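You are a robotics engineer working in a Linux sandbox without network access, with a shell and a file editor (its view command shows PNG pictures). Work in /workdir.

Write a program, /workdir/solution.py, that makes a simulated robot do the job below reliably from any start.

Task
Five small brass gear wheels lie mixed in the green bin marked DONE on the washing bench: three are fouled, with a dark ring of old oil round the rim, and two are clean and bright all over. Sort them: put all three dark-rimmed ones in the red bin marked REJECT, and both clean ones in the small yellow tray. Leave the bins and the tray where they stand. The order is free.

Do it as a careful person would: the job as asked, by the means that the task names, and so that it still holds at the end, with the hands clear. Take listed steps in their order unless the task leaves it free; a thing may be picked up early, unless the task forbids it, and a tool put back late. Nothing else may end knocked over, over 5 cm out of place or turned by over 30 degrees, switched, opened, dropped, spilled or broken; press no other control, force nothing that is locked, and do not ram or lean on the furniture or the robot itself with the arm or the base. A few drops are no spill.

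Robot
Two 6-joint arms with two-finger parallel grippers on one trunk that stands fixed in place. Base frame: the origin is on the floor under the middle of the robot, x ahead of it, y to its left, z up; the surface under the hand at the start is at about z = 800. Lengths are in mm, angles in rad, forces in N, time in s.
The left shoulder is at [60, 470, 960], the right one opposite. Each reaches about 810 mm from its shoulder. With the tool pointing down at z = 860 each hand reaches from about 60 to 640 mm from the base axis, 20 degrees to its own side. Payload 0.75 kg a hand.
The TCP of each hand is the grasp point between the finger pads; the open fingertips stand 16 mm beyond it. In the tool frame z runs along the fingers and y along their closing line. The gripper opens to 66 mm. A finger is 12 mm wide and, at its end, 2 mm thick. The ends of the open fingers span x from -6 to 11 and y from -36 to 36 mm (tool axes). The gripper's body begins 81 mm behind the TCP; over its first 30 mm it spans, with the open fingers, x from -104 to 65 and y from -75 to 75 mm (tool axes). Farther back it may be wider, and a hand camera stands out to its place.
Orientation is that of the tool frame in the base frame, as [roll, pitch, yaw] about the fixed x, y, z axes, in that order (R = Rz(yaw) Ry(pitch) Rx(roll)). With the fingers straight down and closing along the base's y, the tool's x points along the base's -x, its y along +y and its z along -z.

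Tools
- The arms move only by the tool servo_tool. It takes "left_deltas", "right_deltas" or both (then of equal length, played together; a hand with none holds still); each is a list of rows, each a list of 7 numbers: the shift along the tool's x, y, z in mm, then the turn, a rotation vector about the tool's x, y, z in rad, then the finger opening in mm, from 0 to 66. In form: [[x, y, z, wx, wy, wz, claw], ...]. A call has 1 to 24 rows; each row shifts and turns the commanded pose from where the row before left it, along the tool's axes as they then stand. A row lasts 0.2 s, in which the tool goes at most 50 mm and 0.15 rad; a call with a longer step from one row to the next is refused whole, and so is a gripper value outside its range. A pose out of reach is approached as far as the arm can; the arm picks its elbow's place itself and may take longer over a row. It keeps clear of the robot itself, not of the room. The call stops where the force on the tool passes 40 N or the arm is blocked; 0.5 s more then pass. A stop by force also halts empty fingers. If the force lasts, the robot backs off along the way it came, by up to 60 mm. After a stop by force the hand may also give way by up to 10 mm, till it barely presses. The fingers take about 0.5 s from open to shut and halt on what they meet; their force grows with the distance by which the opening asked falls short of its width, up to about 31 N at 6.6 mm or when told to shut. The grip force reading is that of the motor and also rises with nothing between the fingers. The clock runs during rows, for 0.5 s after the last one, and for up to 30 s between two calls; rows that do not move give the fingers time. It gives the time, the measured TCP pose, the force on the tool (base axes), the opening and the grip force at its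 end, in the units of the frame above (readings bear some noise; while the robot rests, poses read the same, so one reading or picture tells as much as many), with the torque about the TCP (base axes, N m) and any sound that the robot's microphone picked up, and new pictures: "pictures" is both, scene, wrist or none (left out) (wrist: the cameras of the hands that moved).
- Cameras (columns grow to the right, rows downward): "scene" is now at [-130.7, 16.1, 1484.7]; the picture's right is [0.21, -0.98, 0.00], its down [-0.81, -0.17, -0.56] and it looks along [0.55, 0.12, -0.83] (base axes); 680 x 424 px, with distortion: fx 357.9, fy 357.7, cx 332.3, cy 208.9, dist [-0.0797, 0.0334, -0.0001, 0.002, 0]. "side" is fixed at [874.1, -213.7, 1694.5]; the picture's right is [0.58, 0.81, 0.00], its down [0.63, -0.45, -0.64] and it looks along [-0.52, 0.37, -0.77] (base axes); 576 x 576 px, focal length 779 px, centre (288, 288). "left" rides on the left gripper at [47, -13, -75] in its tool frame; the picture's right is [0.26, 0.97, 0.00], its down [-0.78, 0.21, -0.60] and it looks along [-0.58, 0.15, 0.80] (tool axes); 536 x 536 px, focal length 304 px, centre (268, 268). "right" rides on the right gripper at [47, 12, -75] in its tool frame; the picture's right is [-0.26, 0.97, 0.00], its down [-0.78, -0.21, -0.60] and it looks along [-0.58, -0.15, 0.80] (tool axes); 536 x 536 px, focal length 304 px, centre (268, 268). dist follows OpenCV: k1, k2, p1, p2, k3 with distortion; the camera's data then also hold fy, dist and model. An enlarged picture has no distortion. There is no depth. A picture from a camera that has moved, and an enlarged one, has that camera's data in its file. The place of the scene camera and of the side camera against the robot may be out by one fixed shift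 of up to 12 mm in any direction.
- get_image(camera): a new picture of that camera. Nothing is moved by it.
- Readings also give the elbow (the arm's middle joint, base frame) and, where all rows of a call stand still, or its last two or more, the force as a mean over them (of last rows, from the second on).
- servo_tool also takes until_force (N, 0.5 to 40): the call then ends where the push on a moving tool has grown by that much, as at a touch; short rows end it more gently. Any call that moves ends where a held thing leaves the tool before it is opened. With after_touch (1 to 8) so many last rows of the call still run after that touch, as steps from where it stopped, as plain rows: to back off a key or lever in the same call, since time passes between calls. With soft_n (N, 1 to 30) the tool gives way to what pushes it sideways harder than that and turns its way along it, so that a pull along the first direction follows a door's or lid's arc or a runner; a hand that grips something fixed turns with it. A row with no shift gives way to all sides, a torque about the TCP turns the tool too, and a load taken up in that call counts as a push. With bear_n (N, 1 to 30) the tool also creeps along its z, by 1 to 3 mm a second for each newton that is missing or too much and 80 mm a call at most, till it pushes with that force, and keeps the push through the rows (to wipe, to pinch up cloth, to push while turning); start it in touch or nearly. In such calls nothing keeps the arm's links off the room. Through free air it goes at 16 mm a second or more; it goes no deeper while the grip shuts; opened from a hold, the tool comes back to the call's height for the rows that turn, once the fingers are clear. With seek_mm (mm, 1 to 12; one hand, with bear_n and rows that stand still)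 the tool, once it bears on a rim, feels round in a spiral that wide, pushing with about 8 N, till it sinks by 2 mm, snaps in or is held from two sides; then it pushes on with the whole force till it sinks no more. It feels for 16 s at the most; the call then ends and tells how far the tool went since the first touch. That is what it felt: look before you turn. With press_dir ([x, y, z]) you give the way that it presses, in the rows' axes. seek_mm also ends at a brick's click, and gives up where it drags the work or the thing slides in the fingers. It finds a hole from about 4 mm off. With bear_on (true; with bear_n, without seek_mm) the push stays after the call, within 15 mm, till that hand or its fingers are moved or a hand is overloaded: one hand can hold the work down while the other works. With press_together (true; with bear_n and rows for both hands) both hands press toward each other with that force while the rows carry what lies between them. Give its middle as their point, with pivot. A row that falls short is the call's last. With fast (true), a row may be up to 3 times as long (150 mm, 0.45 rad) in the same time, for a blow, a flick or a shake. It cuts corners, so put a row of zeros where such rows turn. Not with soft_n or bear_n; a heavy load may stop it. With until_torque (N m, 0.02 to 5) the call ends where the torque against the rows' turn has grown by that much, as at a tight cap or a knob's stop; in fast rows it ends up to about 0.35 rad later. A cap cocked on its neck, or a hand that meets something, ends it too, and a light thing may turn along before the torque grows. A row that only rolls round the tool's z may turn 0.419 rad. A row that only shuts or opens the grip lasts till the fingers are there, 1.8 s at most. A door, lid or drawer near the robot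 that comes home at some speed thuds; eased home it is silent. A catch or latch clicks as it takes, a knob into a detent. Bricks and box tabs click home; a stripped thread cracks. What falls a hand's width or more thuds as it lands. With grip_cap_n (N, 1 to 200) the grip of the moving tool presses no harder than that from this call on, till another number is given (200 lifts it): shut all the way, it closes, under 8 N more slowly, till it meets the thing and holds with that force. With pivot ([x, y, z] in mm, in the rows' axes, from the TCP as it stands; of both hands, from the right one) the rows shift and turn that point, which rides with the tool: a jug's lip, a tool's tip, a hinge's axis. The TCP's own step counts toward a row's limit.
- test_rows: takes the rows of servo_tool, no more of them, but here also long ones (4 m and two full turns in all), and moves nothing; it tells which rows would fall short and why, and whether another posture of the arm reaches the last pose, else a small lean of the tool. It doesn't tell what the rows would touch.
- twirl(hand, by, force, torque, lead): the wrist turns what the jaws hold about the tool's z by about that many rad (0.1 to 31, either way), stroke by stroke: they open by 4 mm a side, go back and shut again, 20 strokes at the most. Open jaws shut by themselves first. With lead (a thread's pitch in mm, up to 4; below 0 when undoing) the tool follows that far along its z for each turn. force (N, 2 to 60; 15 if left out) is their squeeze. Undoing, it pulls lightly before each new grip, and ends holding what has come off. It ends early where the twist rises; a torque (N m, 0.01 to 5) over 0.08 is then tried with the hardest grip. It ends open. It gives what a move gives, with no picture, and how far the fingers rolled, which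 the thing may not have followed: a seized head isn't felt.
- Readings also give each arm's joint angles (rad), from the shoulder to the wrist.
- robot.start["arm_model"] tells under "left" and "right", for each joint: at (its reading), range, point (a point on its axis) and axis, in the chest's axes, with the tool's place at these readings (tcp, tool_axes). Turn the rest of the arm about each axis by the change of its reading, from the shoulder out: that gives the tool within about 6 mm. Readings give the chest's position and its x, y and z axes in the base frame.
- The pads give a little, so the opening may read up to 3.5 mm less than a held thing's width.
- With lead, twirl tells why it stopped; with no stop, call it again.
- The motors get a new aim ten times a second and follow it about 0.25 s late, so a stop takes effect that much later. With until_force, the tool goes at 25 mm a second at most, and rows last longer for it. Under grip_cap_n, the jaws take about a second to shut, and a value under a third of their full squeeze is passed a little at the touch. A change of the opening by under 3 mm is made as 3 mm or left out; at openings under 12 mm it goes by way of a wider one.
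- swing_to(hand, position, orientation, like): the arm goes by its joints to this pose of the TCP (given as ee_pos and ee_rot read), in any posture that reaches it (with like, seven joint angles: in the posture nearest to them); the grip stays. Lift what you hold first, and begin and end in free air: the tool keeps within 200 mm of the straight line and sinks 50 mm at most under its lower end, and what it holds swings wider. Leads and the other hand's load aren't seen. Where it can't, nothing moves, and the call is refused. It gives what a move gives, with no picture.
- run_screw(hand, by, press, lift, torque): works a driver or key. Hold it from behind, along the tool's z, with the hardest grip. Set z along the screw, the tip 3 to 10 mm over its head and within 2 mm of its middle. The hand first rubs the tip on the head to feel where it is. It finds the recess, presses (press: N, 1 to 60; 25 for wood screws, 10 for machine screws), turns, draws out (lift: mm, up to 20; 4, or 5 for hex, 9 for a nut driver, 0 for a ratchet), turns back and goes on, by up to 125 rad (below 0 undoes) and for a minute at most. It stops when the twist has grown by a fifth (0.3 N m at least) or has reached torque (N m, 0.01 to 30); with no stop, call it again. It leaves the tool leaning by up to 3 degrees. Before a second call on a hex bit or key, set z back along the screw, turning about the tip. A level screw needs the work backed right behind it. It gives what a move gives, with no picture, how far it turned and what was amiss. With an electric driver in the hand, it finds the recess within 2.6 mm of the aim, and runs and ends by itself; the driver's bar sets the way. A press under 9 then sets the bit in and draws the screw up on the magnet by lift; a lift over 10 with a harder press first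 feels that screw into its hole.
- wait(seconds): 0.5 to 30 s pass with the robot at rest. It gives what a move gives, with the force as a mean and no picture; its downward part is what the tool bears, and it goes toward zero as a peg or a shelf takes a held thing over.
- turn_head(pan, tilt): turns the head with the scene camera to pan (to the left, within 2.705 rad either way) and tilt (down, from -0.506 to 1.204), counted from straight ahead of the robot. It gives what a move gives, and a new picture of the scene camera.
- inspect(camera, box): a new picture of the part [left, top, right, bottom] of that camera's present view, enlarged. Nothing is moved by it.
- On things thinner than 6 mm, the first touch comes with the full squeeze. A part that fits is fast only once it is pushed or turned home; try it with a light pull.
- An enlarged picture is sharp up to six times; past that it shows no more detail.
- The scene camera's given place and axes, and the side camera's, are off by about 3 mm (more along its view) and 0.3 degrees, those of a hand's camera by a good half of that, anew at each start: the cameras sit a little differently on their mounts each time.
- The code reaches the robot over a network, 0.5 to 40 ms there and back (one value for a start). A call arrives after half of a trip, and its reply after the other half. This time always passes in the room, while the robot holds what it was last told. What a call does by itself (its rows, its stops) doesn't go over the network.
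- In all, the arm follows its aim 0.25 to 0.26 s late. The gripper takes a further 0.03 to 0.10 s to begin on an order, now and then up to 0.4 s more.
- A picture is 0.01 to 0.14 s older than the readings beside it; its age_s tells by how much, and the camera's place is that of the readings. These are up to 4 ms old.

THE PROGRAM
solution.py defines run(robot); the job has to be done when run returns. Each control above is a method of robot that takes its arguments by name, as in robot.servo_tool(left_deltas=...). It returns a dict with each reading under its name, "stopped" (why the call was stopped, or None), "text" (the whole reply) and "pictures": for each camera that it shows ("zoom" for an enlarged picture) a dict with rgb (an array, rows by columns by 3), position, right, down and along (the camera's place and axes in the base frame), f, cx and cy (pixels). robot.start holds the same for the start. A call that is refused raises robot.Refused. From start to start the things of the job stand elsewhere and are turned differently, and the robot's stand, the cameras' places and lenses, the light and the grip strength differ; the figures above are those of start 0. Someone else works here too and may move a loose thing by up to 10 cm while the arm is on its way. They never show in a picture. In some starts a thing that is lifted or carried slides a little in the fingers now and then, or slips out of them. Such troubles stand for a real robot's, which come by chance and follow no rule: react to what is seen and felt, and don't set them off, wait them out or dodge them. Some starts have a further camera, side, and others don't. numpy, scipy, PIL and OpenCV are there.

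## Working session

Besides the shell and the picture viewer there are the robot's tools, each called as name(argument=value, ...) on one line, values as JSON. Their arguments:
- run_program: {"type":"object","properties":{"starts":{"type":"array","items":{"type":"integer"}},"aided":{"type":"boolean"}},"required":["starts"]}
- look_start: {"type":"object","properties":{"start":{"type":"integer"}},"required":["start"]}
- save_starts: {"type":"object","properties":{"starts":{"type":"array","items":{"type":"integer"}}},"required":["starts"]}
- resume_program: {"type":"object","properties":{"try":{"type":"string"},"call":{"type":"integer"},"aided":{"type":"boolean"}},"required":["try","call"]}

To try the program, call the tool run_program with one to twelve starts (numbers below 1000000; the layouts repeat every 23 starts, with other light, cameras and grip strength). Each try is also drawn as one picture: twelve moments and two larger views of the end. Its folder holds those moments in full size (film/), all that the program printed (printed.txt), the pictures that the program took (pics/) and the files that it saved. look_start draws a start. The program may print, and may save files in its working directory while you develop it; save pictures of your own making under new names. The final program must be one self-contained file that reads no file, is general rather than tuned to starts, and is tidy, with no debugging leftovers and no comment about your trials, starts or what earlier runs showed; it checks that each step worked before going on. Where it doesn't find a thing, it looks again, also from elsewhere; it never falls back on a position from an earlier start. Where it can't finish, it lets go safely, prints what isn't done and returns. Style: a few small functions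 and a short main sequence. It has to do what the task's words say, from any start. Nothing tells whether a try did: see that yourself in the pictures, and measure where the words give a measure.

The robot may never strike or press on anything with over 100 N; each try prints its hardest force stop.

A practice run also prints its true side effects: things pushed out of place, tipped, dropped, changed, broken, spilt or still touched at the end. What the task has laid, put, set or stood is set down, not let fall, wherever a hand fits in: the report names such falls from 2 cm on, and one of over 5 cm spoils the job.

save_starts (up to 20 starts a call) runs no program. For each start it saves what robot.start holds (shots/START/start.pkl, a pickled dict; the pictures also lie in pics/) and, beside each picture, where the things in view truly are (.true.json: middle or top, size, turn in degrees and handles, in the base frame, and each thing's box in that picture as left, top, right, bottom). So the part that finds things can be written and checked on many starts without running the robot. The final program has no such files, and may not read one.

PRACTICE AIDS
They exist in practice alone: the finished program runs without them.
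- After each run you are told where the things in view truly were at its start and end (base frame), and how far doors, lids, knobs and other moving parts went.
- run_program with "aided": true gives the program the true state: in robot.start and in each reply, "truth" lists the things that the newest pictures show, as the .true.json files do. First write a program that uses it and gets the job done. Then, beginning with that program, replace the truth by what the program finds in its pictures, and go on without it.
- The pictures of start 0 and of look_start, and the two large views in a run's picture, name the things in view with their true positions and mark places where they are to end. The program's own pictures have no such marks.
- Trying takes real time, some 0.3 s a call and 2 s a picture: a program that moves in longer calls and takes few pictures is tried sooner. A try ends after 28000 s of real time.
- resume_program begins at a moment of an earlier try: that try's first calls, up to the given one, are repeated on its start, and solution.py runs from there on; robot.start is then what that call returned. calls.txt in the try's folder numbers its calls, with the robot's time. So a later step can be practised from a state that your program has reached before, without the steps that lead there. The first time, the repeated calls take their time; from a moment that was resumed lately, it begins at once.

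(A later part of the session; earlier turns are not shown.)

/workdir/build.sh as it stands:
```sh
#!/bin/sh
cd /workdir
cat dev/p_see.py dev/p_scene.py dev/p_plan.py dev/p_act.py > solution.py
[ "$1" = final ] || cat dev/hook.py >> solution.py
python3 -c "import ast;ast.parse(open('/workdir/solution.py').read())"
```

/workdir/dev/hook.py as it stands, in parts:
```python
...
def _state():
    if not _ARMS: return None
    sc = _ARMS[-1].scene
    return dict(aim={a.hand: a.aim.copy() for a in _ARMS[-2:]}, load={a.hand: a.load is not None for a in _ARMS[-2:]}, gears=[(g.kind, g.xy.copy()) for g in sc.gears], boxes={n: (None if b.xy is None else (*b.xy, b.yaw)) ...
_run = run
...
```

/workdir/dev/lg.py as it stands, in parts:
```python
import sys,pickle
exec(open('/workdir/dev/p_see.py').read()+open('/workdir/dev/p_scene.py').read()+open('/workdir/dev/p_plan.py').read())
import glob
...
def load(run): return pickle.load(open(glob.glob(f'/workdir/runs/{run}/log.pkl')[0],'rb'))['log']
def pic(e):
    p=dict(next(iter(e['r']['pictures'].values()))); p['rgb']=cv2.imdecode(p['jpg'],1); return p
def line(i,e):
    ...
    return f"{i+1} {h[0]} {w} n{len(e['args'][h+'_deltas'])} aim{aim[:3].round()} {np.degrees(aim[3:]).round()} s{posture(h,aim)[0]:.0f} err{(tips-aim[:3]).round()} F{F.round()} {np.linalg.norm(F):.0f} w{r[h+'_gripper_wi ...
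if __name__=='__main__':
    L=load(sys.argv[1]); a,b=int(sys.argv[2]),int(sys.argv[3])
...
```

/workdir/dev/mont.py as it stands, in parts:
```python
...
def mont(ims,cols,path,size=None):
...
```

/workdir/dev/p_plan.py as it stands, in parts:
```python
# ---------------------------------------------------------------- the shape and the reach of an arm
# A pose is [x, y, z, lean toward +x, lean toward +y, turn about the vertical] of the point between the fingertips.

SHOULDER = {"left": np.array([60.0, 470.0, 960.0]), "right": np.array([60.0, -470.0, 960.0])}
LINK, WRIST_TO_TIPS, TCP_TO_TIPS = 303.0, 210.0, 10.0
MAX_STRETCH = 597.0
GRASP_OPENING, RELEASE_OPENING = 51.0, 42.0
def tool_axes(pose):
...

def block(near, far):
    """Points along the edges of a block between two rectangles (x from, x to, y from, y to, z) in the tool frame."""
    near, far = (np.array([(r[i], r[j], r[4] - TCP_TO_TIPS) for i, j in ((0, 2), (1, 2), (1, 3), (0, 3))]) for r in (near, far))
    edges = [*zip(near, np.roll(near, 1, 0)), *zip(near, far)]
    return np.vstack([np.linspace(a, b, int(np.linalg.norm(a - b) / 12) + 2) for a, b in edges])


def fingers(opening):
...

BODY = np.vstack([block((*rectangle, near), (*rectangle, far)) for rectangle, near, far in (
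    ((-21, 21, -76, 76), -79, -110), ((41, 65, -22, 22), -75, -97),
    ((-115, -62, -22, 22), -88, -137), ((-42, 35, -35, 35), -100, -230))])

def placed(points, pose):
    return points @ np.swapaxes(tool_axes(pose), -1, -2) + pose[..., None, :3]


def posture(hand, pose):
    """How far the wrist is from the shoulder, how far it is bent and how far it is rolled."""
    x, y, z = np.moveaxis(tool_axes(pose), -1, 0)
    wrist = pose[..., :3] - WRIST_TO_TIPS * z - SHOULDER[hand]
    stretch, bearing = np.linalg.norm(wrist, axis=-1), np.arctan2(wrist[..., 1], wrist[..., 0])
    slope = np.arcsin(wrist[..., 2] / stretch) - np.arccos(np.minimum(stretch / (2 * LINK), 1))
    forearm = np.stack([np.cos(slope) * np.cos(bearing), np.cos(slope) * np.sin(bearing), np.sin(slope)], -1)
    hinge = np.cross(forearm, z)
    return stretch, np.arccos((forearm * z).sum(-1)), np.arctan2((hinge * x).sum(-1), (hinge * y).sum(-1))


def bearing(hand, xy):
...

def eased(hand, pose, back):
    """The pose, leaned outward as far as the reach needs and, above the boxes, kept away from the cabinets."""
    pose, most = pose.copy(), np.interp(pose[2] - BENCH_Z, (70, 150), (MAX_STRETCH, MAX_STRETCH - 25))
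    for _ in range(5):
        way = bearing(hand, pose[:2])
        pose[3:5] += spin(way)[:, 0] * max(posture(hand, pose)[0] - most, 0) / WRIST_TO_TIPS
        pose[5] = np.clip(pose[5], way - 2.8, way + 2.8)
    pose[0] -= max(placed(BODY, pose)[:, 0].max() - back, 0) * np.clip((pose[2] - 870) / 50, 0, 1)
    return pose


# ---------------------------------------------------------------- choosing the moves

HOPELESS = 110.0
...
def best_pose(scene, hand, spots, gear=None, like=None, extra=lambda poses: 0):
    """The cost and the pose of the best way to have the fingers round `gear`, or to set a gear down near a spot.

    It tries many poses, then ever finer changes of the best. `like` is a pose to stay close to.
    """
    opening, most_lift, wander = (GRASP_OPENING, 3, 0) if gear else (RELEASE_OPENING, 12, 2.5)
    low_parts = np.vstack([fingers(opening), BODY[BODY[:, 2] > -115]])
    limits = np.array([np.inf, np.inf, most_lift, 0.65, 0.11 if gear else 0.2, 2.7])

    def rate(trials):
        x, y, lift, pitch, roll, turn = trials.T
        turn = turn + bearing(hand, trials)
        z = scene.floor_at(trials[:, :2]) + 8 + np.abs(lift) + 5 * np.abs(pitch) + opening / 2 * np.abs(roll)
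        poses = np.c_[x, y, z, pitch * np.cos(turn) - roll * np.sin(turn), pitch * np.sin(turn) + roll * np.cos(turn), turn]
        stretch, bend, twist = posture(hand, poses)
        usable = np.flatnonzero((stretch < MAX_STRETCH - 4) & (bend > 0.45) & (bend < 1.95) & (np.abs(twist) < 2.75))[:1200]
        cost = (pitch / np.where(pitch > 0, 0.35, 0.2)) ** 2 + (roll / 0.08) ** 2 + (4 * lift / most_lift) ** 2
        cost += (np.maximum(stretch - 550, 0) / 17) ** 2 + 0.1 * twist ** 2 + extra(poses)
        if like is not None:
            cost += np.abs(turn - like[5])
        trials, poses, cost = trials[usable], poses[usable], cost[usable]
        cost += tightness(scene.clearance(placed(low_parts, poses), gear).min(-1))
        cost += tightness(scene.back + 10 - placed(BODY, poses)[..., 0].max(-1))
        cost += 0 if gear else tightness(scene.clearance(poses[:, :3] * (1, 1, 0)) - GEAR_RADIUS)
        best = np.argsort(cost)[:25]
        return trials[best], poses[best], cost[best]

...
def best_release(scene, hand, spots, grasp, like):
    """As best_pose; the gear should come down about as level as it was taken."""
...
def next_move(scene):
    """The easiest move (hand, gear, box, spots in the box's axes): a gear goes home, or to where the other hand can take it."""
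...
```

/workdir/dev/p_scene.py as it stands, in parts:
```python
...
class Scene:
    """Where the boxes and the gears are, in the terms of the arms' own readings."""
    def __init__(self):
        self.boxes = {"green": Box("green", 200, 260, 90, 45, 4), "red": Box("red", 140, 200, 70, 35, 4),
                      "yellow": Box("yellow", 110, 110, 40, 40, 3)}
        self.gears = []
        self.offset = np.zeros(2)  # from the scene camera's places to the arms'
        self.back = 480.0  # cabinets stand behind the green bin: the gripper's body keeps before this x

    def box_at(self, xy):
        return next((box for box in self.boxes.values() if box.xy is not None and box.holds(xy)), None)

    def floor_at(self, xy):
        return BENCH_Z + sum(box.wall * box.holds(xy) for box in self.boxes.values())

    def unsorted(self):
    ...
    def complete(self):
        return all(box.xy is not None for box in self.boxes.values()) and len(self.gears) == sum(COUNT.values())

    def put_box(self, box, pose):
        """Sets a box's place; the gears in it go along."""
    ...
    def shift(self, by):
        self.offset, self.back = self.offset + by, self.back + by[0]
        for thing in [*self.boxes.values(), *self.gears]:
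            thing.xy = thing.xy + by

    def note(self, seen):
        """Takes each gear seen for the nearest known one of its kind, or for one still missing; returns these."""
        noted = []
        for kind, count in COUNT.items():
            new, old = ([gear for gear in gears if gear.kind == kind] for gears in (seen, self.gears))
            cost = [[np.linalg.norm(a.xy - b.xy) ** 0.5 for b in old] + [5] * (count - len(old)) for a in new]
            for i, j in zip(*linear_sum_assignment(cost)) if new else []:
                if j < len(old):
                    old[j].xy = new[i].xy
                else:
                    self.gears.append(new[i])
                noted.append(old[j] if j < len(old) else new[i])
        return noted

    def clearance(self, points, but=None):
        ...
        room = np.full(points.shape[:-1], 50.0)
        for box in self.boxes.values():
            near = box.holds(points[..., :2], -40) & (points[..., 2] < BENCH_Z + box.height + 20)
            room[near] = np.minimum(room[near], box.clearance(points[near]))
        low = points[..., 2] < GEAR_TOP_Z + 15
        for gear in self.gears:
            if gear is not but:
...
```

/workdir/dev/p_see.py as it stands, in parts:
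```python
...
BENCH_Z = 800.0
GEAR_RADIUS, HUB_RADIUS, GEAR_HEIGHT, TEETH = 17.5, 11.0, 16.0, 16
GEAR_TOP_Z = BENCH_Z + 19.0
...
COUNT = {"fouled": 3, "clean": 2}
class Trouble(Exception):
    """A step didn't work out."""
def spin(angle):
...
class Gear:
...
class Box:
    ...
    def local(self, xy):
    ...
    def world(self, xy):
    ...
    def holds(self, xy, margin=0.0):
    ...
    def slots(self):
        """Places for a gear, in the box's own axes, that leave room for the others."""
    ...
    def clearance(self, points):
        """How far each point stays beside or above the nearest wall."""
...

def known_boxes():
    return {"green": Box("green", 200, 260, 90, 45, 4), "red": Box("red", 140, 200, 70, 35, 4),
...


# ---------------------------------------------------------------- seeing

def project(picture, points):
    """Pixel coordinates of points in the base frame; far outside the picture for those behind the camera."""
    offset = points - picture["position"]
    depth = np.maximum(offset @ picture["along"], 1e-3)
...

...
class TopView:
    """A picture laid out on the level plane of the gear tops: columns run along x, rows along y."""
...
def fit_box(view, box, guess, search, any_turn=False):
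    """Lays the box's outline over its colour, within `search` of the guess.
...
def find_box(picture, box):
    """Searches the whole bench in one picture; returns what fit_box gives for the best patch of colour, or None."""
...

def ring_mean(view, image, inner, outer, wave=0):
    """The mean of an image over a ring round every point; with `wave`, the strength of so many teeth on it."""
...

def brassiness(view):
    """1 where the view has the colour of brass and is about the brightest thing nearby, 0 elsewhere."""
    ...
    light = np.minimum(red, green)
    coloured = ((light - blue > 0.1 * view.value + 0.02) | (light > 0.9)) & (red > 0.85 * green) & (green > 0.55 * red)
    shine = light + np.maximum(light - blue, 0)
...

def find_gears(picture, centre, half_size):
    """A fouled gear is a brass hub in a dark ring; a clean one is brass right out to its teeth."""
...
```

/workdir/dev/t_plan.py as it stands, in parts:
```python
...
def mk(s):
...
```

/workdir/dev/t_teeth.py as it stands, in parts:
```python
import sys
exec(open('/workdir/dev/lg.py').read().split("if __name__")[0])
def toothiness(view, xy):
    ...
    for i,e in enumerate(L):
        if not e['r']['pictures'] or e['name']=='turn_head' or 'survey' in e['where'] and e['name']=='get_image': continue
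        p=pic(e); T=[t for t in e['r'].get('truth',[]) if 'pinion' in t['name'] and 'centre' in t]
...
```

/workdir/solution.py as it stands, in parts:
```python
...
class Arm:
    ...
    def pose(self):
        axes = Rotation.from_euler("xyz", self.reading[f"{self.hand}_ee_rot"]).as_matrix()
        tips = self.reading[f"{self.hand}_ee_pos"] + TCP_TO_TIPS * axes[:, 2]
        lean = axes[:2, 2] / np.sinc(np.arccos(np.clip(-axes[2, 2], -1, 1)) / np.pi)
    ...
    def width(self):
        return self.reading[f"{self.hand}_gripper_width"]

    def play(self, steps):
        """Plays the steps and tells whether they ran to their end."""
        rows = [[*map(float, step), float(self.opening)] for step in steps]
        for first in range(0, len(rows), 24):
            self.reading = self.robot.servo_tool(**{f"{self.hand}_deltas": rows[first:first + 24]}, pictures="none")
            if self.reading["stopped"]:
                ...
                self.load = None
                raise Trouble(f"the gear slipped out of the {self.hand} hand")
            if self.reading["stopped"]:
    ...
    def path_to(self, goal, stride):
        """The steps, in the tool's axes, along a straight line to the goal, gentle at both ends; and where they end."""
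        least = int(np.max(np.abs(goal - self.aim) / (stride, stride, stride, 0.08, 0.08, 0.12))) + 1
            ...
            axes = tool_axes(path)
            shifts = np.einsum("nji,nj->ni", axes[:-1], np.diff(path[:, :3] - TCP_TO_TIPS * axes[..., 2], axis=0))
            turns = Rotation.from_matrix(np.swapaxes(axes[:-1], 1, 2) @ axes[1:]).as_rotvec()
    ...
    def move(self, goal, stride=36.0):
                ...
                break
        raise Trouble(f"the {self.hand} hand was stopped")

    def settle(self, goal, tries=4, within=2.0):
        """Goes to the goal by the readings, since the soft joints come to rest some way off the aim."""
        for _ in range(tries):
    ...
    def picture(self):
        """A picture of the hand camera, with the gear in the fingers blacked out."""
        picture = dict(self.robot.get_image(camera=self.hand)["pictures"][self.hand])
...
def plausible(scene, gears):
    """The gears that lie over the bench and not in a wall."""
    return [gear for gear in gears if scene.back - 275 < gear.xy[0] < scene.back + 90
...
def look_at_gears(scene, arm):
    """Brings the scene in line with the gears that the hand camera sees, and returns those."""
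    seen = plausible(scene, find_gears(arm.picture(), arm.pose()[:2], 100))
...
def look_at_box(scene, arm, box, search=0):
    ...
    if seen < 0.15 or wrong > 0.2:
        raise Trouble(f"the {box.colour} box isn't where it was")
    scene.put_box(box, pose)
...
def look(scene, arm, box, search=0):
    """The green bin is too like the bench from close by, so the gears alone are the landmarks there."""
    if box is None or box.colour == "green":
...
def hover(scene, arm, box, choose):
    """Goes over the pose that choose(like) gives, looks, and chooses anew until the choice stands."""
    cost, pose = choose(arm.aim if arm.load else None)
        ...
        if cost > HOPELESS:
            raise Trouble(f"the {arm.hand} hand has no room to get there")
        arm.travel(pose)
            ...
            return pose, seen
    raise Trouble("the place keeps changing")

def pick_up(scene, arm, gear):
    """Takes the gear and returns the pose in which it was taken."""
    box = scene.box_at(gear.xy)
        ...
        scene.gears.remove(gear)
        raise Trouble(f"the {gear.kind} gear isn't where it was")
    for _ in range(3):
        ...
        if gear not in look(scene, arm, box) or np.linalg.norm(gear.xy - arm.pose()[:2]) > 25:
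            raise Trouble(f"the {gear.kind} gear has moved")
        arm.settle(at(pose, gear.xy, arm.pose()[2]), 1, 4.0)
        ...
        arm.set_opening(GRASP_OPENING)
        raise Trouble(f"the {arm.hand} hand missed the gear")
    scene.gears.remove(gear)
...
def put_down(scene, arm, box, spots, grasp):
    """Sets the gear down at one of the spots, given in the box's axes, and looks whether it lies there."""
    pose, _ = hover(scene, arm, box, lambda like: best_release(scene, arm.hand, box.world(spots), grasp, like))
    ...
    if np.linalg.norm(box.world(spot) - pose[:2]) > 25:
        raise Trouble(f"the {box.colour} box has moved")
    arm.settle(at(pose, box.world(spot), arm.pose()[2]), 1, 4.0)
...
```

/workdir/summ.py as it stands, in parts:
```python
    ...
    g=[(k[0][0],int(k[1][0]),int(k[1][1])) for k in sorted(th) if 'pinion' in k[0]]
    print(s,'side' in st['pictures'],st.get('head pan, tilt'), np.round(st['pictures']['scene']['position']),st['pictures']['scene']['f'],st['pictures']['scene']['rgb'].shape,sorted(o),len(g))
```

View /workdir/pics/a.png

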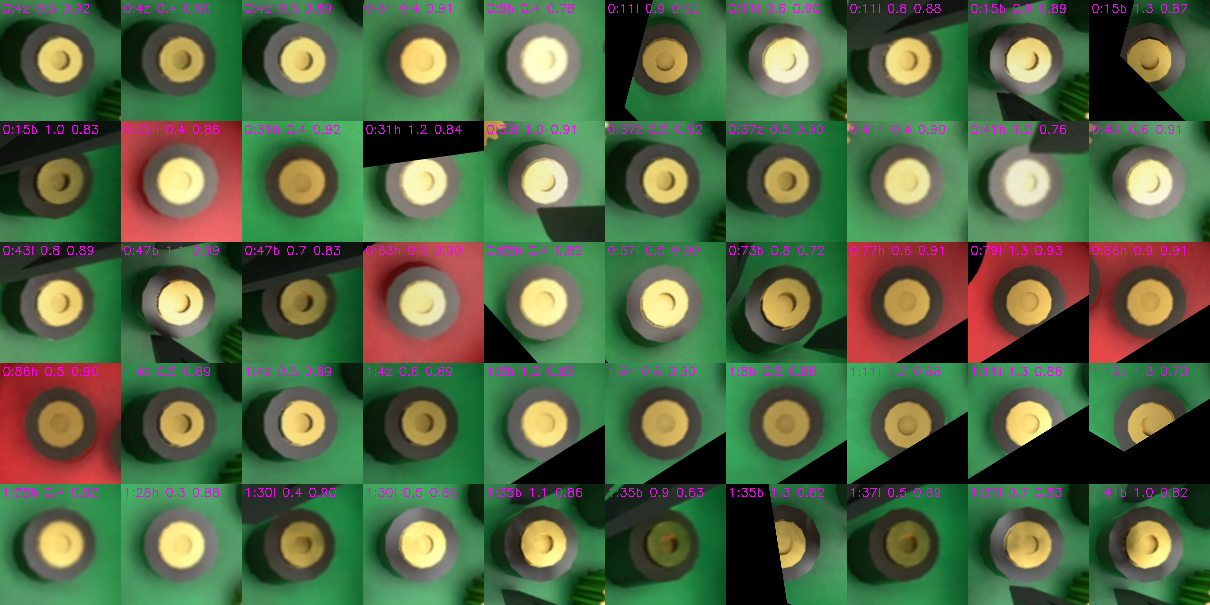

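```bash
cd /workdir && python3 - <<'EOF'
import re
s=open('dev/p_see.py').read()
a=s.index('def known_boxes'); b=s.index('# ---------------------------------------------------------------- seeing')
s=s[:a]+s[b:]
a=s.index('def ring_mean'); b=s.index('def brassiness')
s=s[:a]+'''def ring_mean(view, image, inner, outer):
    """The mean of an image over a ring round every point."""
    axis = view.step * np.arange(-int(outer / view.step) - 1, int(outer / view.step) + 2)
    radius = np.hypot(*np.meshgrid(axis, axis))
    ring = np.clip(np.minimum(radius - inner if inner else 9, outer - radius) / view.step + 0.5, 0, 1)
    return cv2.filter2D(image.astype(np.float32), -1, ring / ring.sum())


def colours_round(view, centres, radii):
    """The colours at 96 angles round each centre, each a mean over the radii."""
    angles = np.linspace(0, 2 * np.pi, 96, endpoint=False)
    points = centres[:, None, None] + np.multiply.outer(radii, np.c_[np.cos(angles), np.sin(angles)])
    cells = ((points - view.origin) / view.step).astype(np.float32).reshape(-1, 96, 2)
    return cv2.remap(view.rgb, cells, None, cv2.INTER_LINEAR).reshape(len(centres), len(radii), 96, 3).mean(1)


def has_teeth(view, xy):
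    centres = xy + 0.75 * np.array([(x, y) for x in range(-5, 6) for y in range(-5, 6)])
    waves = np.fft.rfft(np.sqrt(colours_round(view, centres, (14.5, 15.5, 16.5, 17.5))), axis=1) / 96
    power = (np.abs(waves) ** 2).sum(-1)
    others = power[:, TEETH + np.array([-5, -4, -3, -2, 2, 3, 4, 5])].mean(1)
    return np.max(power[:, TEETH] / (others + 1e-5)) > 5


def has_dark_ring(view, xy):
    hub, ring = (colours_round(view, xy[None], radii)[0, :, 0] for radii in ((6, 7, 8), (13.5, 14.5, 15.5)))
    return np.mean(hub > 1.25 * ring + 0.03) > 0.85


'''+s[b:]
a=s.index('def find_gears')
s=s[:a]+'''def paleness(view):
    """How much paler a gear-sized disc is than the yellow round it: so brass shows in the yellow tray."""
    yellowish = (view.hue > 25) & (view.hue < 64) & (view.value > 0.12)
    (inner, disc), (outer, ring) = ([ring_mean(view, image, *radii) for image in (view.saturation * yellowish, yellowish)]
                                    for radii in ((0, 15), (18, 23)))
    return (outer / (ring + 0.01) - inner / (disc + 0.01)) * (disc > 0.9) * (ring > 0.4)


def find_gears(picture, centre, half_size):
    """A fouled gear is a brass hub in a dark ring; a clean one is brass right out to its teeth."""
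    view = TopView(picture, centre, half_size + 25, 0.75)
    brass = brassiness(view)
    dark = (view.saturation < 0.45) & (brass < 0.5) & ((view.hue < 90) | (view.saturation < 0.25)) | (view.value < 0.1)
    hub = ring_mean(view, brass, 0, HUB_RADIUS) - ring_mean(view, brass, HUB_RADIUS, 15)
    face = ring_mean(view, brass, 0, 16) - ring_mean(view, brass, 17, 22)
    gears = []
    for kind, response, confirms in (("fouled", hub * (ring_mean(view, dark, 13, 16) > 0.5), has_dark_ring),
                                     ("clean", face * (ring_mean(view, brass, 11.5, 14.5) > 0.75), has_teeth),
                                     ("clean", 6 * paleness(view), has_teeth)):
        while response.max() > 0.55:
            row, column = np.unravel_index(response.argmax(), response.shape)
            xy = view.origin + view.step * np.array([column, row])
            if all(np.linalg.norm(xy - gear.xy) > 25 for gear in gears) and confirms(view, xy):
                gears.append(Gear(kind, xy))
            cv2.circle(response, (int(column), int(row)), int(12 / view.step), 0, -1)
    return gears
'''
open('dev/p_see.py','w').write(s)
EOF
cat > dev/t_det.py <<'EOF'
import sys
exec(open('/workdir/dev/lg.py').read().split("if __name__")[0])
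ims=[]; N={}
def tile(p,xy,txt):
    im=(TopView(p,xy,40,0.6).rgb*255).astype(np.uint8); cv2.putText(im,txt,(2,12),0,0.42,(255,0,255),1); ims.append(im)
for run in sys.argv[1:]:
    L=load(run); rec=[]
    for i,e in enumerate(L):
        if not e['r']['pictures'] or e['name']=='turn_head' or e['args'].get('camera')=='scene' and e['name']=='get_image': continue
        p=pic(e); T=[t for t in e['r'].get('truth',[]) if 'pinion' in t['name'] and 'centre' in t]
        if e['name']=='inspect':
            c=p['position']+p['along']*(819-p['position'][2])/p['along'][2]; c=c[:2]; half=160; kind='z'
            key=(tuple(c.round(-1)),tuple(tuple(t['centre']) for t in T))
            if key in rec: continue
            rec.append(key)
        else:
            h=next(iter(e['r']['pictures'])); c=e['state']['aim'][h][:2]; half=100; z=e['state']['aim'][h][2]; kind='h' if z>900 else 'l' if z>835 else 'b'
            if e['state']['load'][h]:
                q=e['state']['aim'][h][:3]; held=[t for t in T if t['centre'][2]>822]
                if held: q=np.array(held[0]['centre'])
                p['rgb']=cv2.circle(p['rgb'].copy(),tuple(map(int,project(p,q))),int(p['f']*27/np.linalg.norm(q-p['position'])),(0,0,0),-1)
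        F=find_gears(p,c,half)
        same=lambda g,t: np.linalg.norm(g.xy-t['centre'][:2])<28 and (t['name'][0]=='o')==(g.kind=='fouled')
        for g in F:
            if not any(same(g,t) for t in T): tile(p,g.xy,f'{run[9:]}:{i+1}{kind} FALSE {g.kind[0]}')
        for t in T:
            if t['centre'][2]<822 and np.abs(t['centre'][:2]-c).max()<(half-10 if kind=='z' else 25):
                uv=project(p,np.array(t['centre'])); H,W=p['rgb'].shape[:2]
                if not(15<uv[0]<W-15 and 15<uv[1]<H-15): continue
                ok=any(same(g,t) for g in F); N.setdefault(kind,[]).append(ok)
                if not ok: tile(p,np.array(t['centre'][:2]),f'{run[9:]}:{i+1}{kind} miss {t["name"][0]}')
print(len(ims),{k:(sum(v),len(v)) for k,v in N.items()})
if ims: mont(ims[:45],9,'/workdir/pics/a.png')
EOF
time python3 dev/t_det.py 007_start0 008_start1 008_start2 008_start7 008_start18
```

```text
4 {'z': (46, 47), 'h': (43, 43), 'l': (28, 29), 'b': (24, 26)}
real	0m20.612s
user	0m20.480s
sys	0m0.496s
```

View /workdir/pics/a.png

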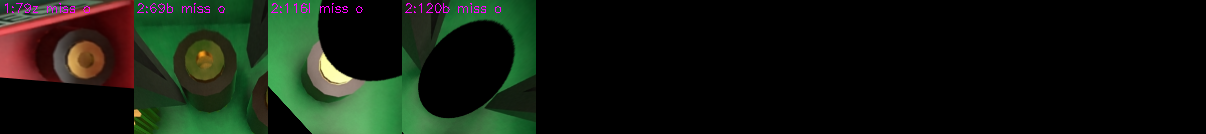

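```bash
cd /workdir && sed -i 's/(red > 0.85 \* green) & (green > 0.55 \* red)/(red > 0.7 * green) \& (green > 0.5 * red)/' dev/p_see.py && python3 - <<'EOF'
s=open('dev/p_scene.py').read()
s=s.replace('''        self.gears = []
        self.offset = np.zeros(2)  # from the scene camera's places to the arms'
        self.back = 480.0  # cabinets stand behind the green bin: the gripper's body keeps before this x
''','''        self.gears, self.held = [], None
        self.offset, self.doubt = np.zeros(2), 36.0  # from the scene camera's places to the arms'
        self.back = 480.0  # cabinets stand behind the green bin: the gripper's body keeps before this x
        self.mishaps = []  # the poses that were being tried when something went wrong
''')
s=s.replace("self.offset, self.back = self.offset + by, self.back + by[0]","self.offset, self.back, self.doubt = self.offset + by, self.back + by[0], 18.0")
s=s.replace('''        for thing in [*self.boxes.values(), *self.gears]:
''','''        for thing in [*self.found_boxes(), *self.gears]:
''')
s=s.replace('''    def box_at(self, xy):
        return next((box for box in self.boxes.values() if box.xy is not None and box.holds(xy)), None)

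    def floor_at(self, xy):
        return BENCH_Z + sum(box.wall * box.holds(xy) for box in self.boxes.values())
''','''    def found_boxes(self):
        return [box for box in self.boxes.values() if box.xy is not None]

    def box_at(self, xy):
        return next((box for box in self.found_boxes() if box.holds(xy)), None)

    def floor_at(self, xy):
        return BENCH_Z + sum(box.wall * box.holds(xy) for box in self.found_boxes())
''')
s=s.replace("return all(box.xy is not None for box in self.boxes.values()) and len(self.gears) == sum(COUNT.values())","return len(self.found_boxes()) == len(self.boxes) and len(self.gears) == sum(COUNT.values())")
s=s.replace('''            cost = [[np.linalg.norm(a.xy - b.xy) ** 0.5 for b in old] + [5] * (count - len(old)) for a in new]
''','''            missing = count - len(old) - (self.held is not None and self.held.kind == kind)
            cost = [[np.linalg.norm(a.xy - b.xy) ** 0.5 for b in old] + [5] * missing for a in new]
''')
s=s.replace('''        for box in self.boxes.values():
            near =''','''        for box in self.found_boxes():
            near =''')
open('dev/p_scene.py','w').write(s)

s=open('dev/p_plan.py').read()
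s=s.replace('''# A pose is [x, y, z, lean toward +x, lean toward +y, turn about the vertical] of the point between the fingertips.
''','''# A pose is [x, y, z, lean toward +x, lean toward +y, turn about the vertical] of the point between the fingertips.
# Above AIM_Z, its x and y tell where the tool points at that height: so the hand comes and goes along its own axis.
''')
s=s.replace("MAX_STRETCH = 597.0","MAX_STRETCH, AIM_Z = 590.0, GEAR_TOP_Z + 7")
s=s.replace('''def block(near, far):''','''def tips(pose):
    z = tool_axes(pose)[..., 2]
    return pose[..., :3] + np.maximum(pose[..., 2:3] - AIM_Z, 0) * z / z[..., 2:] * (1, 1, 0)


def block(near, far):''')
s=s.replace("+ pose[..., None, :3]","+ tips(pose)[..., None, :]")
s=s.replace("wrist = pose[..., :3] - WRIST_TO_TIPS * z","wrist = tips(pose) - WRIST_TO_TIPS * z")
a=s.index('def eased'); b=s.index('# ---------------------------------------------------------------- choosing')
s=s[:a]+'''def eased(hand, pose, back, reach):
    """The pose, leaned outward as far as the reach needs and, above the boxes, kept away from the cabinets."""
    pose, height = pose.copy(), max(pose[2] - AIM_Z, 0)
    most, way = reach - np.interp(height, (30, 130), (0, 25)), bearing(hand, pose[:2])
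    pose[5] = np.clip(pose[5], way - 2.8, way + 2.8)
    for _ in range(5):
        pose[3:5] += spin(way)[:, 0] * max(posture(hand, pose)[0] - most, 0) / (WRIST_TO_TIPS + height)
    pose[0] -= max(placed(BODY, pose)[:, 0].max() - back, 0) * np.clip((pose[2] - 870) / 50, 0, 1)
    return pose


'''+s[b:]
s=s.replace("stretch < MAX_STRETCH - 4","stretch < MAX_STRETCH - 2")
s=s.replace('''        if like is not None:
''','''        for mishap in scene.mishaps:
            cost += 6 * np.exp(-(((poses - mishap) / (25, 25, 50, 0.4, 0.4, 0.4)) ** 2).sum(-1))
        if like is not None:
''')
open('dev/p_plan.py','w').write(s)
EOF
cat > dev/p_act.py <<'EOF'


# ---------------------------------------------------------------- moving an arm

CARRY_Z, LOOK_Z = BENCH_Z + 158, BENCH_Z + 58
PARK = {"left": np.array([230.0, 600, 1050, 0, 0, 0]), "right": np.array([230.0, -600, 1050, 0, 0, 0])}
SHUT_OPENING = 6.0


def at(pose, xy=None, z=None):
    return np.r_[pose[:2] if xy is None else xy, pose[2] if z is None else z, pose[3:]]


class Arm:
    """Keeps track of the commanded pose (aim), since the rows count from it."""

    def __init__(self, robot, hand, scene):
        self.robot, self.hand, self.scene = robot, hand, scene
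        self.reading, self.opening = robot.start, GRASP_OPENING
        self.aim = self.pose()

    def pose(self):
        axes = Rotation.from_euler("xyz", self.reading[f"{self.hand}_ee_rot"]).as_matrix()
        lean = axes[:2, 2] / np.sinc(np.arccos(np.clip(-axes[2, 2], -1, 1)) / np.pi)
        pose = np.r_[self.reading[f"{self.hand}_ee_pos"] + TCP_TO_TIPS * axes[:, 2], lean, 0]
        pose[:3] += pose[:3] - tips(pose)
        upright, way = tool_axes(pose).T @ axes, bearing(self.hand, pose)
        pose[5] = way + (np.arctan2(upright[0, 1], upright[0, 0]) - way + np.pi) % (2 * np.pi) - np.pi
        return pose

    def width(self):
        return self.reading[f"{self.hand}_gripper_width"]

    def play(self, steps):
        """Plays the steps and tells whether they ran to their end."""
        rows = [[*map(float, step), float(self.opening)] for step in steps]
        for first in range(0, len(rows), 24):
            self.reading = self.robot.servo_tool(**{f"{self.hand}_deltas": rows[first:first + 24]}, pictures="none")
            if self.reading["stopped"]:
                self.aim = self.pose()
            if self.scene.held and self.width() < 10:
                self.scene.held, self.aim = None, self.pose()
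                raise Trouble(f"the gear slipped out of the {self.hand} hand")
            if self.reading["stopped"]:
                return False
        return True

    def path_to(self, goal, stride, reach):
        """The steps, in the tool's axes, along a straight line to the goal, gentle at both ends; and where they end."""
        least = int(np.max(np.abs(goal - self.aim) / (stride, stride, stride, 0.08, 0.08, 0.12))) + 1
        for count in range(least, least + 60):
            shares = np.cumsum(np.r_[0.5, np.ones(count - 1), 0.5]) / count if count > 1 else [1]
            path = np.array([eased(self.hand, self.aim + share * (goal - self.aim), self.scene.back, reach) for share in shares])
            start = eased(self.hand, self.aim, self.scene.back, reach)
            path = np.vstack([self.aim, path + np.outer(1 - np.array(shares), self.aim - start)])
            axes = tool_axes(path)
            shifts = np.einsum("nji,nj->ni", axes[:-1], np.diff(tips(path) - TCP_TO_TIPS * axes[..., 2], axis=0))
            turns = Rotation.from_matrix(np.swapaxes(axes[:-1], 1, 2) @ axes[1:]).as_rotvec()
            if np.linalg.norm(shifts, axis=1).max() < 48 and np.linalg.norm(turns, axis=1).max() < 0.145:
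                return np.c_[shifts, turns], path[-1]
        raise Trouble(f"the {self.hand} hand has no smooth way there")

    def move(self, goal, stride=36.0):
        """With the arm nearly straight, the joints' friction alone can stop a move; it then goes on, bent more."""
        for reach in MAX_STRETCH - np.array([0, 12, 24]):
            steps, self.aim = self.path_to(goal, stride, reach)
            if self.play(steps):
                return
            if posture(self.hand, self.aim)[0] < 560:
                break
        raise Trouble(f"the {self.hand} hand was stopped")

    def settle(self, goal, tries=4, within=2.0):
        """Goes to the goal by the readings, since the soft joints come to rest some way off the aim."""
        for _ in range(tries):
            miss = goal[:3] - self.pose()[:3]
            if np.linalg.norm(miss) < within:
                break
            self.move(np.r_[goal[:3] + np.clip(self.aim[:3] + miss - goal[:3], -32, 32), goal[3:]], 15.0)

    def rise(self):
        if self.aim[2] < CARRY_Z - 1:
            self.move(at(self.aim, z=CARRY_Z), 20.0)

    def travel(self, goal):
        self.rise()
        self.move(at(goal, z=max(goal[2], CARRY_Z)))

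    def park(self):
        if np.abs(self.aim - PARK[self.hand]).max() > 1:
            self.travel(PARK[self.hand])

    def set_opening(self, opening):
        self.opening = opening
        self.play(np.zeros((3, 6)))

    def picture(self):
        """A picture of the hand camera, with the gear in the fingers blacked out."""
        picture = dict(self.robot.get_image(camera=self.hand)["pictures"][self.hand])
        if self.scene.held:
            gear = tips(self.pose())
            radius = picture["f"] * 27 / np.linalg.norm(gear - picture["position"])
            picture["rgb"] = cv2.circle(picture["rgb"].copy(), tuple(map(int, project(picture, gear))), int(radius), (0, 0, 0), -1)
        return picture


# ---------------------------------------------------------------- looking

def shifted(picture, offset):
    return {**picture, "position": picture["position"] + np.r_[offset, 0]}


def plausible(scene, gears):
    """The gears that lie over the bench and not in a wall."""
    return [gear for gear in gears if scene.back - 275 < gear.xy[0] < scene.back + 90
            and all(box.clearance(np.r_[gear.xy, 0]) > 3 for box in scene.found_boxes())]


def note_boxes(scene, picture, boxes):
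    for box in boxes:
        fit = find_box(picture, box)
        if fit is not None and fit[1] > 0.5 and fit[2] < 0.15:
            scene.put_box(box, fit[0])


def zoom_on(robot, scene, picture, centre):
    """The gears in an enlarged picture of a square of the bench."""
    corners = np.array([(*(centre + (x, y)), GEAR_TOP_Z) for x in (-170, 170) for y in (-170, 170)])
    pixels = np.clip(project(picture, corners), 0, np.array(picture["rgb"].shape[1::-1]) - 1)
    if np.ptp(pixels, axis=0).min() < 20:
        return []
    zoom = robot.inspect(camera="scene", box=[int(v) for v in (*pixels.min(0), *pixels.max(0))])["pictures"]["zoom"]
    return plausible(scene, find_gears(shifted(zoom, scene.offset), centre, 160))


def survey(robot, scene, pan=0.0, places=()):
    """Finds the boxes with the scene camera, and the gears in and around them and at the further places."""
    if "head pan, tilt" in robot.start:
        picture = robot.turn_head(pan=pan, tilt=0.8)["pictures"]["scene"]
    else:
        picture = robot.get_image(camera="scene")["pictures"]["scene"]
    picture = shifted(picture, scene.offset)
    note_boxes(scene, picture, scene.boxes.values())
    seen = []
    for centre in [*(box.xy for box in scene.found_boxes()), *places]:
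        seen += [gear for gear in zoom_on(robot, scene, picture, centre)
                 if all(np.linalg.norm(gear.xy - other.xy) > 20 for other in seen)]
    scene.note(seen)


def look_at_gears(scene, arm):
    """Brings the scene in line with the gears that the hand camera sees, and returns those."""
    seen = plausible(scene, find_gears(arm.picture(), arm.pose()[:2], 110))
    shifts = np.array([new.xy - old.xy for new in seen for old in scene.gears if new.kind == old.kind]).reshape(-1, 2)
    shifts = shifts[np.linalg.norm(shifts, axis=1) < scene.doubt]
    if len(shifts):
        agree = np.linalg.norm(shifts[:, None] - shifts, axis=-1) < 10
        scene.shift(shifts[agree[np.argmax(agree.sum(1) - np.linalg.norm(shifts, axis=1) / 40)]].mean(0))
    return scene.note(seen)


def look_at_box(scene, arm, box):
    """Refines the box's place by the hand camera, or finds where it was moved to; returns the gears seen in it."""
    picture, high, known = arm.picture(), arm.aim[2] > LOOK_Z + 50, np.r_[box.xy, box.yaw]
    view = TopView(picture, box.xy, box.length + 140, 2.0)
    pose, seen, wrong = fit_box(view, box, known, 0)
    if high and (seen < 0.3 or wrong > 0.25):
        pose, seen, wrong = fit_box(view, box, known, 100)
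        if seen < 0.3 or wrong > 0.3:
            raise Trouble(f"the {box.colour} box isn't where it was")
    if not high and (seen < 0.6 or wrong > 0.2):
        return scene.note([gear for gear in find_gears(picture, box.xy, box.length / 2) if box.holds(gear.xy, 10)])
    scene.put_box(box, pose if np.linalg.norm(pose[:2] - box.xy) > 25 else (pose + known) / 2)
    gears = find_gears(shifted(picture, box.xy - pose[:2]), box.xy, box.length / 2)
    return scene.note([gear for gear in gears if box.holds(gear.xy, 10)])


def look(scene, arm, box):
    """The green bin is too like the bench from close by, so the gears alone are the landmarks there."""
    return look_at_gears(scene, arm) if box is None or box.colour == "green" else look_at_box(scene, arm, box)


def peek(scene, arms, xy):
    """Looks down on a place with the camera of the nearer hand."""
    arm = take_turn(arms, "left" if xy[1] > 0 else "right")
    way = bearing(arm.hand, xy)
    arm.opening = 66
    arm.travel(np.r_[xy - 40 * spin(way)[:, 0], CARRY_Z + 30, 0, 0, way])
    picture = arm.picture()
    note_boxes(scene, picture, [box for box in scene.boxes.values() if box.xy is None])
    scene.note(plausible(scene, find_gears(picture, xy, 150)))


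def take_turn(arms, hand):
    """Parks any other arm and returns this one."""
    for arm in arms.values():
        if arm.hand != hand:
            arm.park()
    return arms.get(hand)


def take_stock(robot, scene, arms):
    """Looks with the hands out of the way; whatever is missing then is looked for from closer by and farther round."""
    take_turn(arms, None)
    survey(robot, scene)
    for box in reversed(scene.found_boxes()):
        if not scene.complete():
            peek(scene, arms, box.xy)
    for side in (1, -1):
        places = [np.array([scene.back - 120, side * y]) for y in (100, 350, 600)]
        if not scene.complete():
            take_turn(arms, None)
            survey(robot, scene, 0.4 * side, places)
        for xy in places:
            if not scene.complete():
                peek(scene, arms, xy)


# ---------------------------------------------------------------- taking a gear and setting it down

def hover(scene, arm, box, choose):
    """Goes over the pose that choose(like) gives, looks, and chooses anew until the choice stands."""
    cost, pose = choose(arm.aim if scene.held else None)
    for _ in range(4):
        if cost > HOPELESS:
            raise Trouble(f"the {arm.hand} hand has no room to get there")
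        arm.travel(pose)
        seen = look(scene, arm, box)
        before, (cost, pose) = pose, choose(pose)
        change = np.linalg.norm(pose[:2] - before[:2]) if cost <= HOPELESS else np.inf
        if change < 30:
            if abs(pose[5] - before[5]) > 0.15 or change > 10:
                arm.travel(pose)
            return pose, seen
    raise Trouble("the place keeps changing")


def pick_up(scene, arm, gear):
    """Takes the gear and returns the pose in which it was taken."""
    box = scene.box_at(gear.xy)
    arm.opening = GRASP_OPENING
    pose, seen = hover(scene, arm, box, lambda like: best_pose(scene, arm.hand, [gear.xy], gear, like))
    if gear not in seen:
        scene.gears.remove(gear)
        raise Trouble(f"the {gear.kind} gear isn't where it was")
    for _ in range(3):
        arm.move(at(pose, gear.xy, LOOK_Z - 4), 20.0)
        if gear not in look(scene, arm, box) or np.linalg.norm(gear.xy - arm.pose()[:2]) > 25:
            raise Trouble(f"the {gear.kind} gear has moved")
        arm.settle(at(pose, gear.xy, arm.pose()[2]), 1, 4.0)
        arm.settle(at(pose, gear.xy), 3)
        scene.note(find_gears(arm.picture(), gear.xy, 15))
        off = (gear.xy - arm.pose()[:2]) @ spin(pose[5])
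        if abs(off[0]) < 4 and abs(off[1]) < 6 and arm.pose()[2] < pose[2] + 4:
            break
    arm.set_opening(SHUT_OPENING)
    if not 28 < arm.width() < 39:
        arm.set_opening(GRASP_OPENING)
        raise Trouble(f"the {arm.hand} hand missed the gear")
    scene.gears.remove(gear)
    scene.held = gear
    return pose


def put_down(scene, arm, box, spots, grasp):
    """Sets the gear down at one of the spots, given in the box's axes, and looks whether it lies there."""
    pose, _ = hover(scene, arm, box, lambda like: best_release(scene, arm.hand, box.world(spots), grasp, like))
    spot = box.local(pose[:2])
    arm.move(at(pose, z=LOOK_Z), 20.0)
    look(scene, arm, box)
    if np.linalg.norm(box.world(spot) - pose[:2]) > 25:
        raise Trouble(f"the {box.colour} box has moved")
    arm.settle(at(pose, box.world(spot), arm.pose()[2]), 1, 4.0)
    arm.settle(at(pose, box.world(spot)), 2)
    if arm.pose()[2] > pose[2] + 9:
        raise Trouble("something is in the way of the gear")
    gear, scene.held = scene.held, None
    gear.xy = arm.pose()[:2]
    scene.gears.append(gear)
    arm.set_opening(RELEASE_OPENING)
    arm.rise()
    arm.set_opening(66)
    if gear not in look(scene, arm, box):
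        scene.gears.remove(gear)
        raise Trouble(f"the {gear.kind} gear isn't seen where it was set down")


def note_mishap(scene, arm, trouble):
    print(f"Trouble: {trouble}.")
    scene.mishaps.append(at(arm.aim, z=GEAR_TOP_Z))


def carry(scene, arm, gear, box, spots):
    """Takes a gear to the box; where it can't be set down there, it goes back into the green bin."""
    grasp, green = pick_up(scene, arm, gear), scene.boxes["green"]
    for box, spots in [(box, spots)] * 2 + [(green, green.slots())] * 3:
        try:
            return put_down(scene, arm, box, spots, grasp)
        except Trouble as trouble:
            if not scene.held:
                raise
            note_mishap(scene, arm, trouble)
    arm.travel(grasp)
    arm.settle(grasp)
    scene.held = None
    arm.set_opening(RELEASE_OPENING)
    raise Trouble("the gear went back to where it was")


def sort_known_gears(scene, arms):
    for _ in range(10):
        if not scene.unsorted():
            return
        cost, hand, gear, box, spots = next_move(scene)
        print(hand, gear.kind, gear.xy.round(), "->", box.colour, round(min(cost, 999)))
        try:
            carry(scene, take_turn(arms, hand), gear, box, spots)
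        except Trouble as trouble:
            return note_mishap(scene, arms[hand], trouble)


def run(robot):
    scene = Scene()
    arms = {hand: Arm(robot, hand, scene) for hand in SHOULDER}
    for _ in range(10):
        try:
            take_stock(robot, scene, arms)
            if len(scene.found_boxes()) < len(scene.boxes) or not scene.unsorted():
                break
            sort_known_gears(scene, arms)
        except Trouble as trouble:
            print(f"Trouble: {trouble}.")
        if scene.held:
            break
    take_turn(arms, None)
    print([(gear.kind, gear.xy.round()) for gear in scene.gears])
EOF
sed -i "s/load={a.hand: a.load is not None for a in _ARMS\[-2:\]}/load={a.hand: sc.held is not None for a in _ARMS[-2:]}/" dev/hook.py
./build.sh && python3 dev/t_plan.py s $(seq 0 22)
```

```text
0 lfR 0+0 | lfR 0+0 | lfR 1+2 | lcB 0+2 | rcY 0+2 | lcB 1+1 | rcY 0+9 17s
1 lfR 7+1 | rfR 0+10 | rcY 0+7 | rfG 2+0 | lfR 7+1 | rcY 1+19 17s
2 lfR 0+0 | lfR 0+0 | lfR 1+0 | lcB 0+3 | rcY 0+21 | lcB 2+2 | rcY 0+32 19s
3 lfR 0+0 | lfR 0+1 | lfR 1+5 | lcB 0+3 | rcY 0+2 | lcB 2+6 | rcY 0+9 18s
4 rcY 1+3 | rfR 0+5 | rfR 0+6 | rfR 1+8 | rcY 1+8 12s
5 lfR 0+0 | lfR 0+0 | lfR 1+1 | lcY 0+15 | lcB 1+2 | rcY 2+9 14s
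6 lfR 0+0 | lfR 0+1 | lfR 1+1 | lcY 0+15 | lcB 1+1 | rcY 1+9 14s
7 rcY 1+2 | rfR 0+9 | rcY 1+7 | rfR 0+11 | rfR 1+18 12s
8 lfR 0+0 | lfR 0+1 | lfR 1+1 | lcY 0+11 | lcY 1+21 13s
9 lfR 0+0 | lfR 0+0 | lfR 1+1 | lcY 0+9 | lcB 1+0 | rcY 0+9 14s
10 lfR 2+0 | rcY 3+4 | lfR 3+2 | lfR 7+3 | rcY 8+11 12s
11 lfR 0+0 | lfR 0+0 | lfR 1+1 | rcY 4+4 | rcY 8+25 12s
12 lfR 0+0 | lfR 0+1 | lfR 1+1 | lcY 0+4 | lcY 1+18 11s
13 rcY 1+2 | lfR 8+1 | rcY 4+9 | rfG 1+0 | lfR 7+2 | rfG 7+2 | lfR 8+2 15s
14 lfR 0+0 | lfR 0+2 | lfR 1+1 | lcY 0+4 | lcY 1+12 11s
15 rcY 1+2 | rcY 1+7 | rfR 0+9 | rfR 0+19 | rfB 1+18 | lfR 6+2 15s
16 rfR 0+4 | rcY 0+7 | rfR 0+8 | rfR 1+15 | rcY 1+22 14s
17 rcY 1+4 | rfR 0+8 | rfR 0+11 | rfR 1+11 | rcY 1+23 12s
18 rcY 1+2 | rcY 2+9 | lfR 20+2 | rfG 0+0 | lfR 18+1 | rfG 4+1 | lfR 17+2 20s
19 rfR 0+0 | rfR 0+2 | rfR 1+3 | rcY 0+8 | rcY 1+27 11s
20 lfR 0+0 | lfR 0+0 | lfR 1+4 | rcY 4+3 | lcG 3+1 | rcY 3+8 15s
21 rcY 1+3 | lfR 5+2 | lfR 10+1 | lfR 9+3 | rcY 1+18 13s
22 lfR 0+0 | lfR 0+0 | lfR 1+2 | lcB 0+2 | rcY 0+28 | lcB 1+1 | rcY 0+52 19s
```

```bash
cd /workdir && cat > dev/t_path.py <<'EOF'
import sys,time; sys.path[:0]=['/workdir/dev','/workdir']
from t_plan import *
ang=np.linspace(0,2*np.pi,16,endpoint=False)
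G=np.vstack([np.c_[17.5*np.cos(ang),17.5*np.sin(ang),0*ang+z] for z in(-8,8)])
def sweep(sc,hand,p,op,gear,grasp):
    held=G@tool_axes(grasp)
    out=[]
    for z in np.r_[p[2],np.arange(826,960,6.)]:
        q=eased(hand,np.r_[p[:2],z,p[3:]],sc.back,MAX_STRETCH)
        P=placed(np.vstack([fingers(op),BODY]),q)
        out.append((sc.clearance(P,gear).min(),sc.clearance(placed(held,q),gear).min(),sc.back-P[:,0].max(),z,np.degrees(np.linalg.norm(q[3:5]))))
    o=np.array(out); k=o[:,0].argmin(); k2=o[:,1].argmin()
    return o[0,0],o[k,0],o[k,3],o[k2,1],o[k2,3],o[:,2].min(),o[0,4],o[-1,4]
for s in map(int,sys.argv[1:]):
    sc,L=mk(s)
    for n in range(12):
        if not sc.unsorted(): break
        cost,hand,gear,box,spots=next_move(sc)
        c1,grasp=best_pose(sc,hand,[gear.xy],gear)
        a=sweep(sc,hand,grasp,GRASP_OPENING,gear,grasp); sc.gears.remove(gear)
        c2,p=best_release(sc,hand,box.world(spots),grasp,None)
        b=sweep(sc,hand,p,RELEASE_OPENING,None,grasp)
        for t,r in(('pick',a),('put ',b)):
            if min(r[1],r[3])<9 and min(r[1],r[3])<r[0]-2: print(s,hand[0],gear.kind[0],box.colour[0],t,'end %.0f path %.0f@%.0f gear %.0f@%.0f back %.0f lean %.0f->%.0f'%r)
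        sc.gears.append(Gear(gear.kind,p[:2]))
EOF
(python3 dev/t_path.py $(seq 0 11) > /tmp/a.txt & python3 dev/t_path.py $(seq 12 22) > /tmp/b.txt; wait); cat /tmp/a.txt /tmp/b.txt
```

```text
0 r c y put  end 11 path 11@813 gear 8@813 back 33 lean 8->8
3 r c y put  end 12 path 12@813 gear 9@832 back 92 lean 7->6
4 r c y put  end 11 path 11@813 gear 9@813 back 60 lean 6->6
5 r c y put  end 12 path 12@815 gear 8@815 back 101 lean 12->12
6 r c y put  end 11 path 11@815 gear 9@832 back 44 lean 10->11
7 r c y put  end 12 path 12@813 gear 9@813 back 74 lean 6->6
9 r c y put  end 11 path 11@814 gear 8@814 back 19 lean 11->12
10 l f r pick end 14 path 3@862 gear 21@838 back 22 lean 37->37
10 r c y put  end 11 path 11@815 gear 8@815 back 42 lean 17->12
11 r c y pick end 11 path 4@856 gear 48@816 back 24 lean 37->37
12 l c y put  end 11 path 11@815 gear 4@815 back 110 lean 23->23
13 r c y put  end 12 path 12@815 gear 8@815 back 0 lean 12->12
14 l c y put  end 10 path 10@815 gear 7@832 back 134 lean 21->21
16 r c y put  end 9 path 9@820 gear 6@832 back 5 lean 23->23
18 r c y put  end 12 path 12@815 gear 9@815 back 12 lean 14->14
21 l f r pick end 14 path 3@862 gear 21@838 back 22 lean 38->38
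21 r c y put  end 12 path 12@816 gear 7@816 back 3 lean 13->13
```

```bash
cd /workdir && cat > /tmp/d.py <<'EOF'
import sys,time; sys.path[:0]=['/workdir/dev','/workdir']
from t_plan import *
sc,L=mk(10); print(L)
g=sc.gears[4]; sc.gears=[g]
c,p=best_pose(sc,'left',[g.xy],g); print(c,p[:3],np.degrees(p[3:]))
B=np.vstack([fingers(51),BODY])
for z in (p[2],830,845,856,862,868,880,900):
    q=eased('left',np.r_[p[:2],z,p[3:]],sc.back,MAX_STRETCH); P=placed(B,q); c=sc.clearance(P,g); k=c.argmin()
    print(z,q[:2],c[k].round(),B[k],P[k])
EOF
python3 /tmp/d.py
```

```text
{'Y': (475.0, -227.0, 43.0), 'G': (505.0, 11.0, -90.0), 'R': (435.0, 243.0, 83.0), 'off': (50.0, -50.0), 'gears': [('b', 455.0, -19.0), ('b', 555.0, 41.0), ('o', 455.0, 41.0), ('o', 505.0, 11.0), ('o', 555.0, -19.0)]}
5.214537750497719 [555. -19. 816.] [ 30. -22. -38.]
815.8841618761575 [555. -19.] 13.0 [  21.   76. -120.] [528.  94. 900.]
830 [555. -19.] 16.0 [  21.   76. -110.] [531.  92. 906.]
845 [555. -19.] 15.0 [ 21.  76. -89.] [532.  92. 905.]
856 [555. -19.] 26.0 [  65.   22. -107.] [456.  81. 902.]
862 [555. -19.] 23.0 [  65.   22. -107.] [452.  84. 908.]
868 [555. -19.] 24.0 [ 65.  22. -96.] [454.  83. 906.]
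880 [555. -19.] 23.0 [ 65.  22. -85.] [452.  84. 909.]
900 [555. -19.] 47.0 [ 15.  39. -22.] [512.  60. 909.]
```

```bash
cd /workdir && python3 - <<'EOF'
s=open('dev/p_plan.py').read()
a=s.index('BODY = np.vstack'); b=s.index('def placed')
s=s[:a]+'''BODY_PARTS = (((-21, 21, -76, 76), -79, -110), ((41, 65, -22, 22), -75, -97),
              ((-115, -62, -22, 22), -88, -137), ((-42, 35, -35, 35), -100, -230))
BODY = np.vstack([block((*rectangle, near), (*rectangle, far)) for rectangle, near, far in BODY_PARTS])
BODY_TRACK = np.vstack([block((*rectangle, near), (*rectangle, -160)) for rectangle, near, _ in BODY_PARTS[:3]])


'''+s[b:]
s=s.replace("BODY[BODY[:, 2] > -115]","BODY_TRACK")
open('dev/p_plan.py','w').write(s)
EOF
(python3 dev/t_path.py 10 11 21 20 13 1 > /tmp/a.txt & python3 dev/t_plan.py s 10 11 21 18 15 7 > /tmp/b.txt; wait); cat /tmp/a.txt /tmp/b.txt; ./build.sh
```

```text
10 r c y put  end 10 path 10@815 gear 7@815 back 34 lean 20->20
21 r c y put  end 11 path 11@815 gear 7@815 back 5 lean 14->14
20 r c y put  end 12 path 12@815 gear 9@815 back 37 lean 14->14
13 r c y put  end 12 path 12@814 gear 8@814 back 15 lean 9->9
10 lfR 2+0 | rcY 3+4 | lfR 3+3 | lfR 8+3 | rcY 9+11 16s
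11 lfR 0+0 | lfR 0+0 | lfR 1+3 | rcY 4+4 | rcY 11+25 17s
21 rcY 1+3 | lfR 5+2 | lfR 10+1 | lfR 11+3 | rcY 1+19 15s
18 rcY 1+2 | rcY 2+9 | lfR 20+2 | rfG 0+0 | lfR 19+1 | rfG 4+2 | lfR 16+2 26s
15 rcY 1+2 | rcY 1+7 | rfR 0+9 | rfR 0+19 | rfB 1+18 | lfR 7+2 18s
7 rcY 1+2 | rfR 0+9 | rcY 1+7 | rfR 0+11 | rfR 1+18 15s
```

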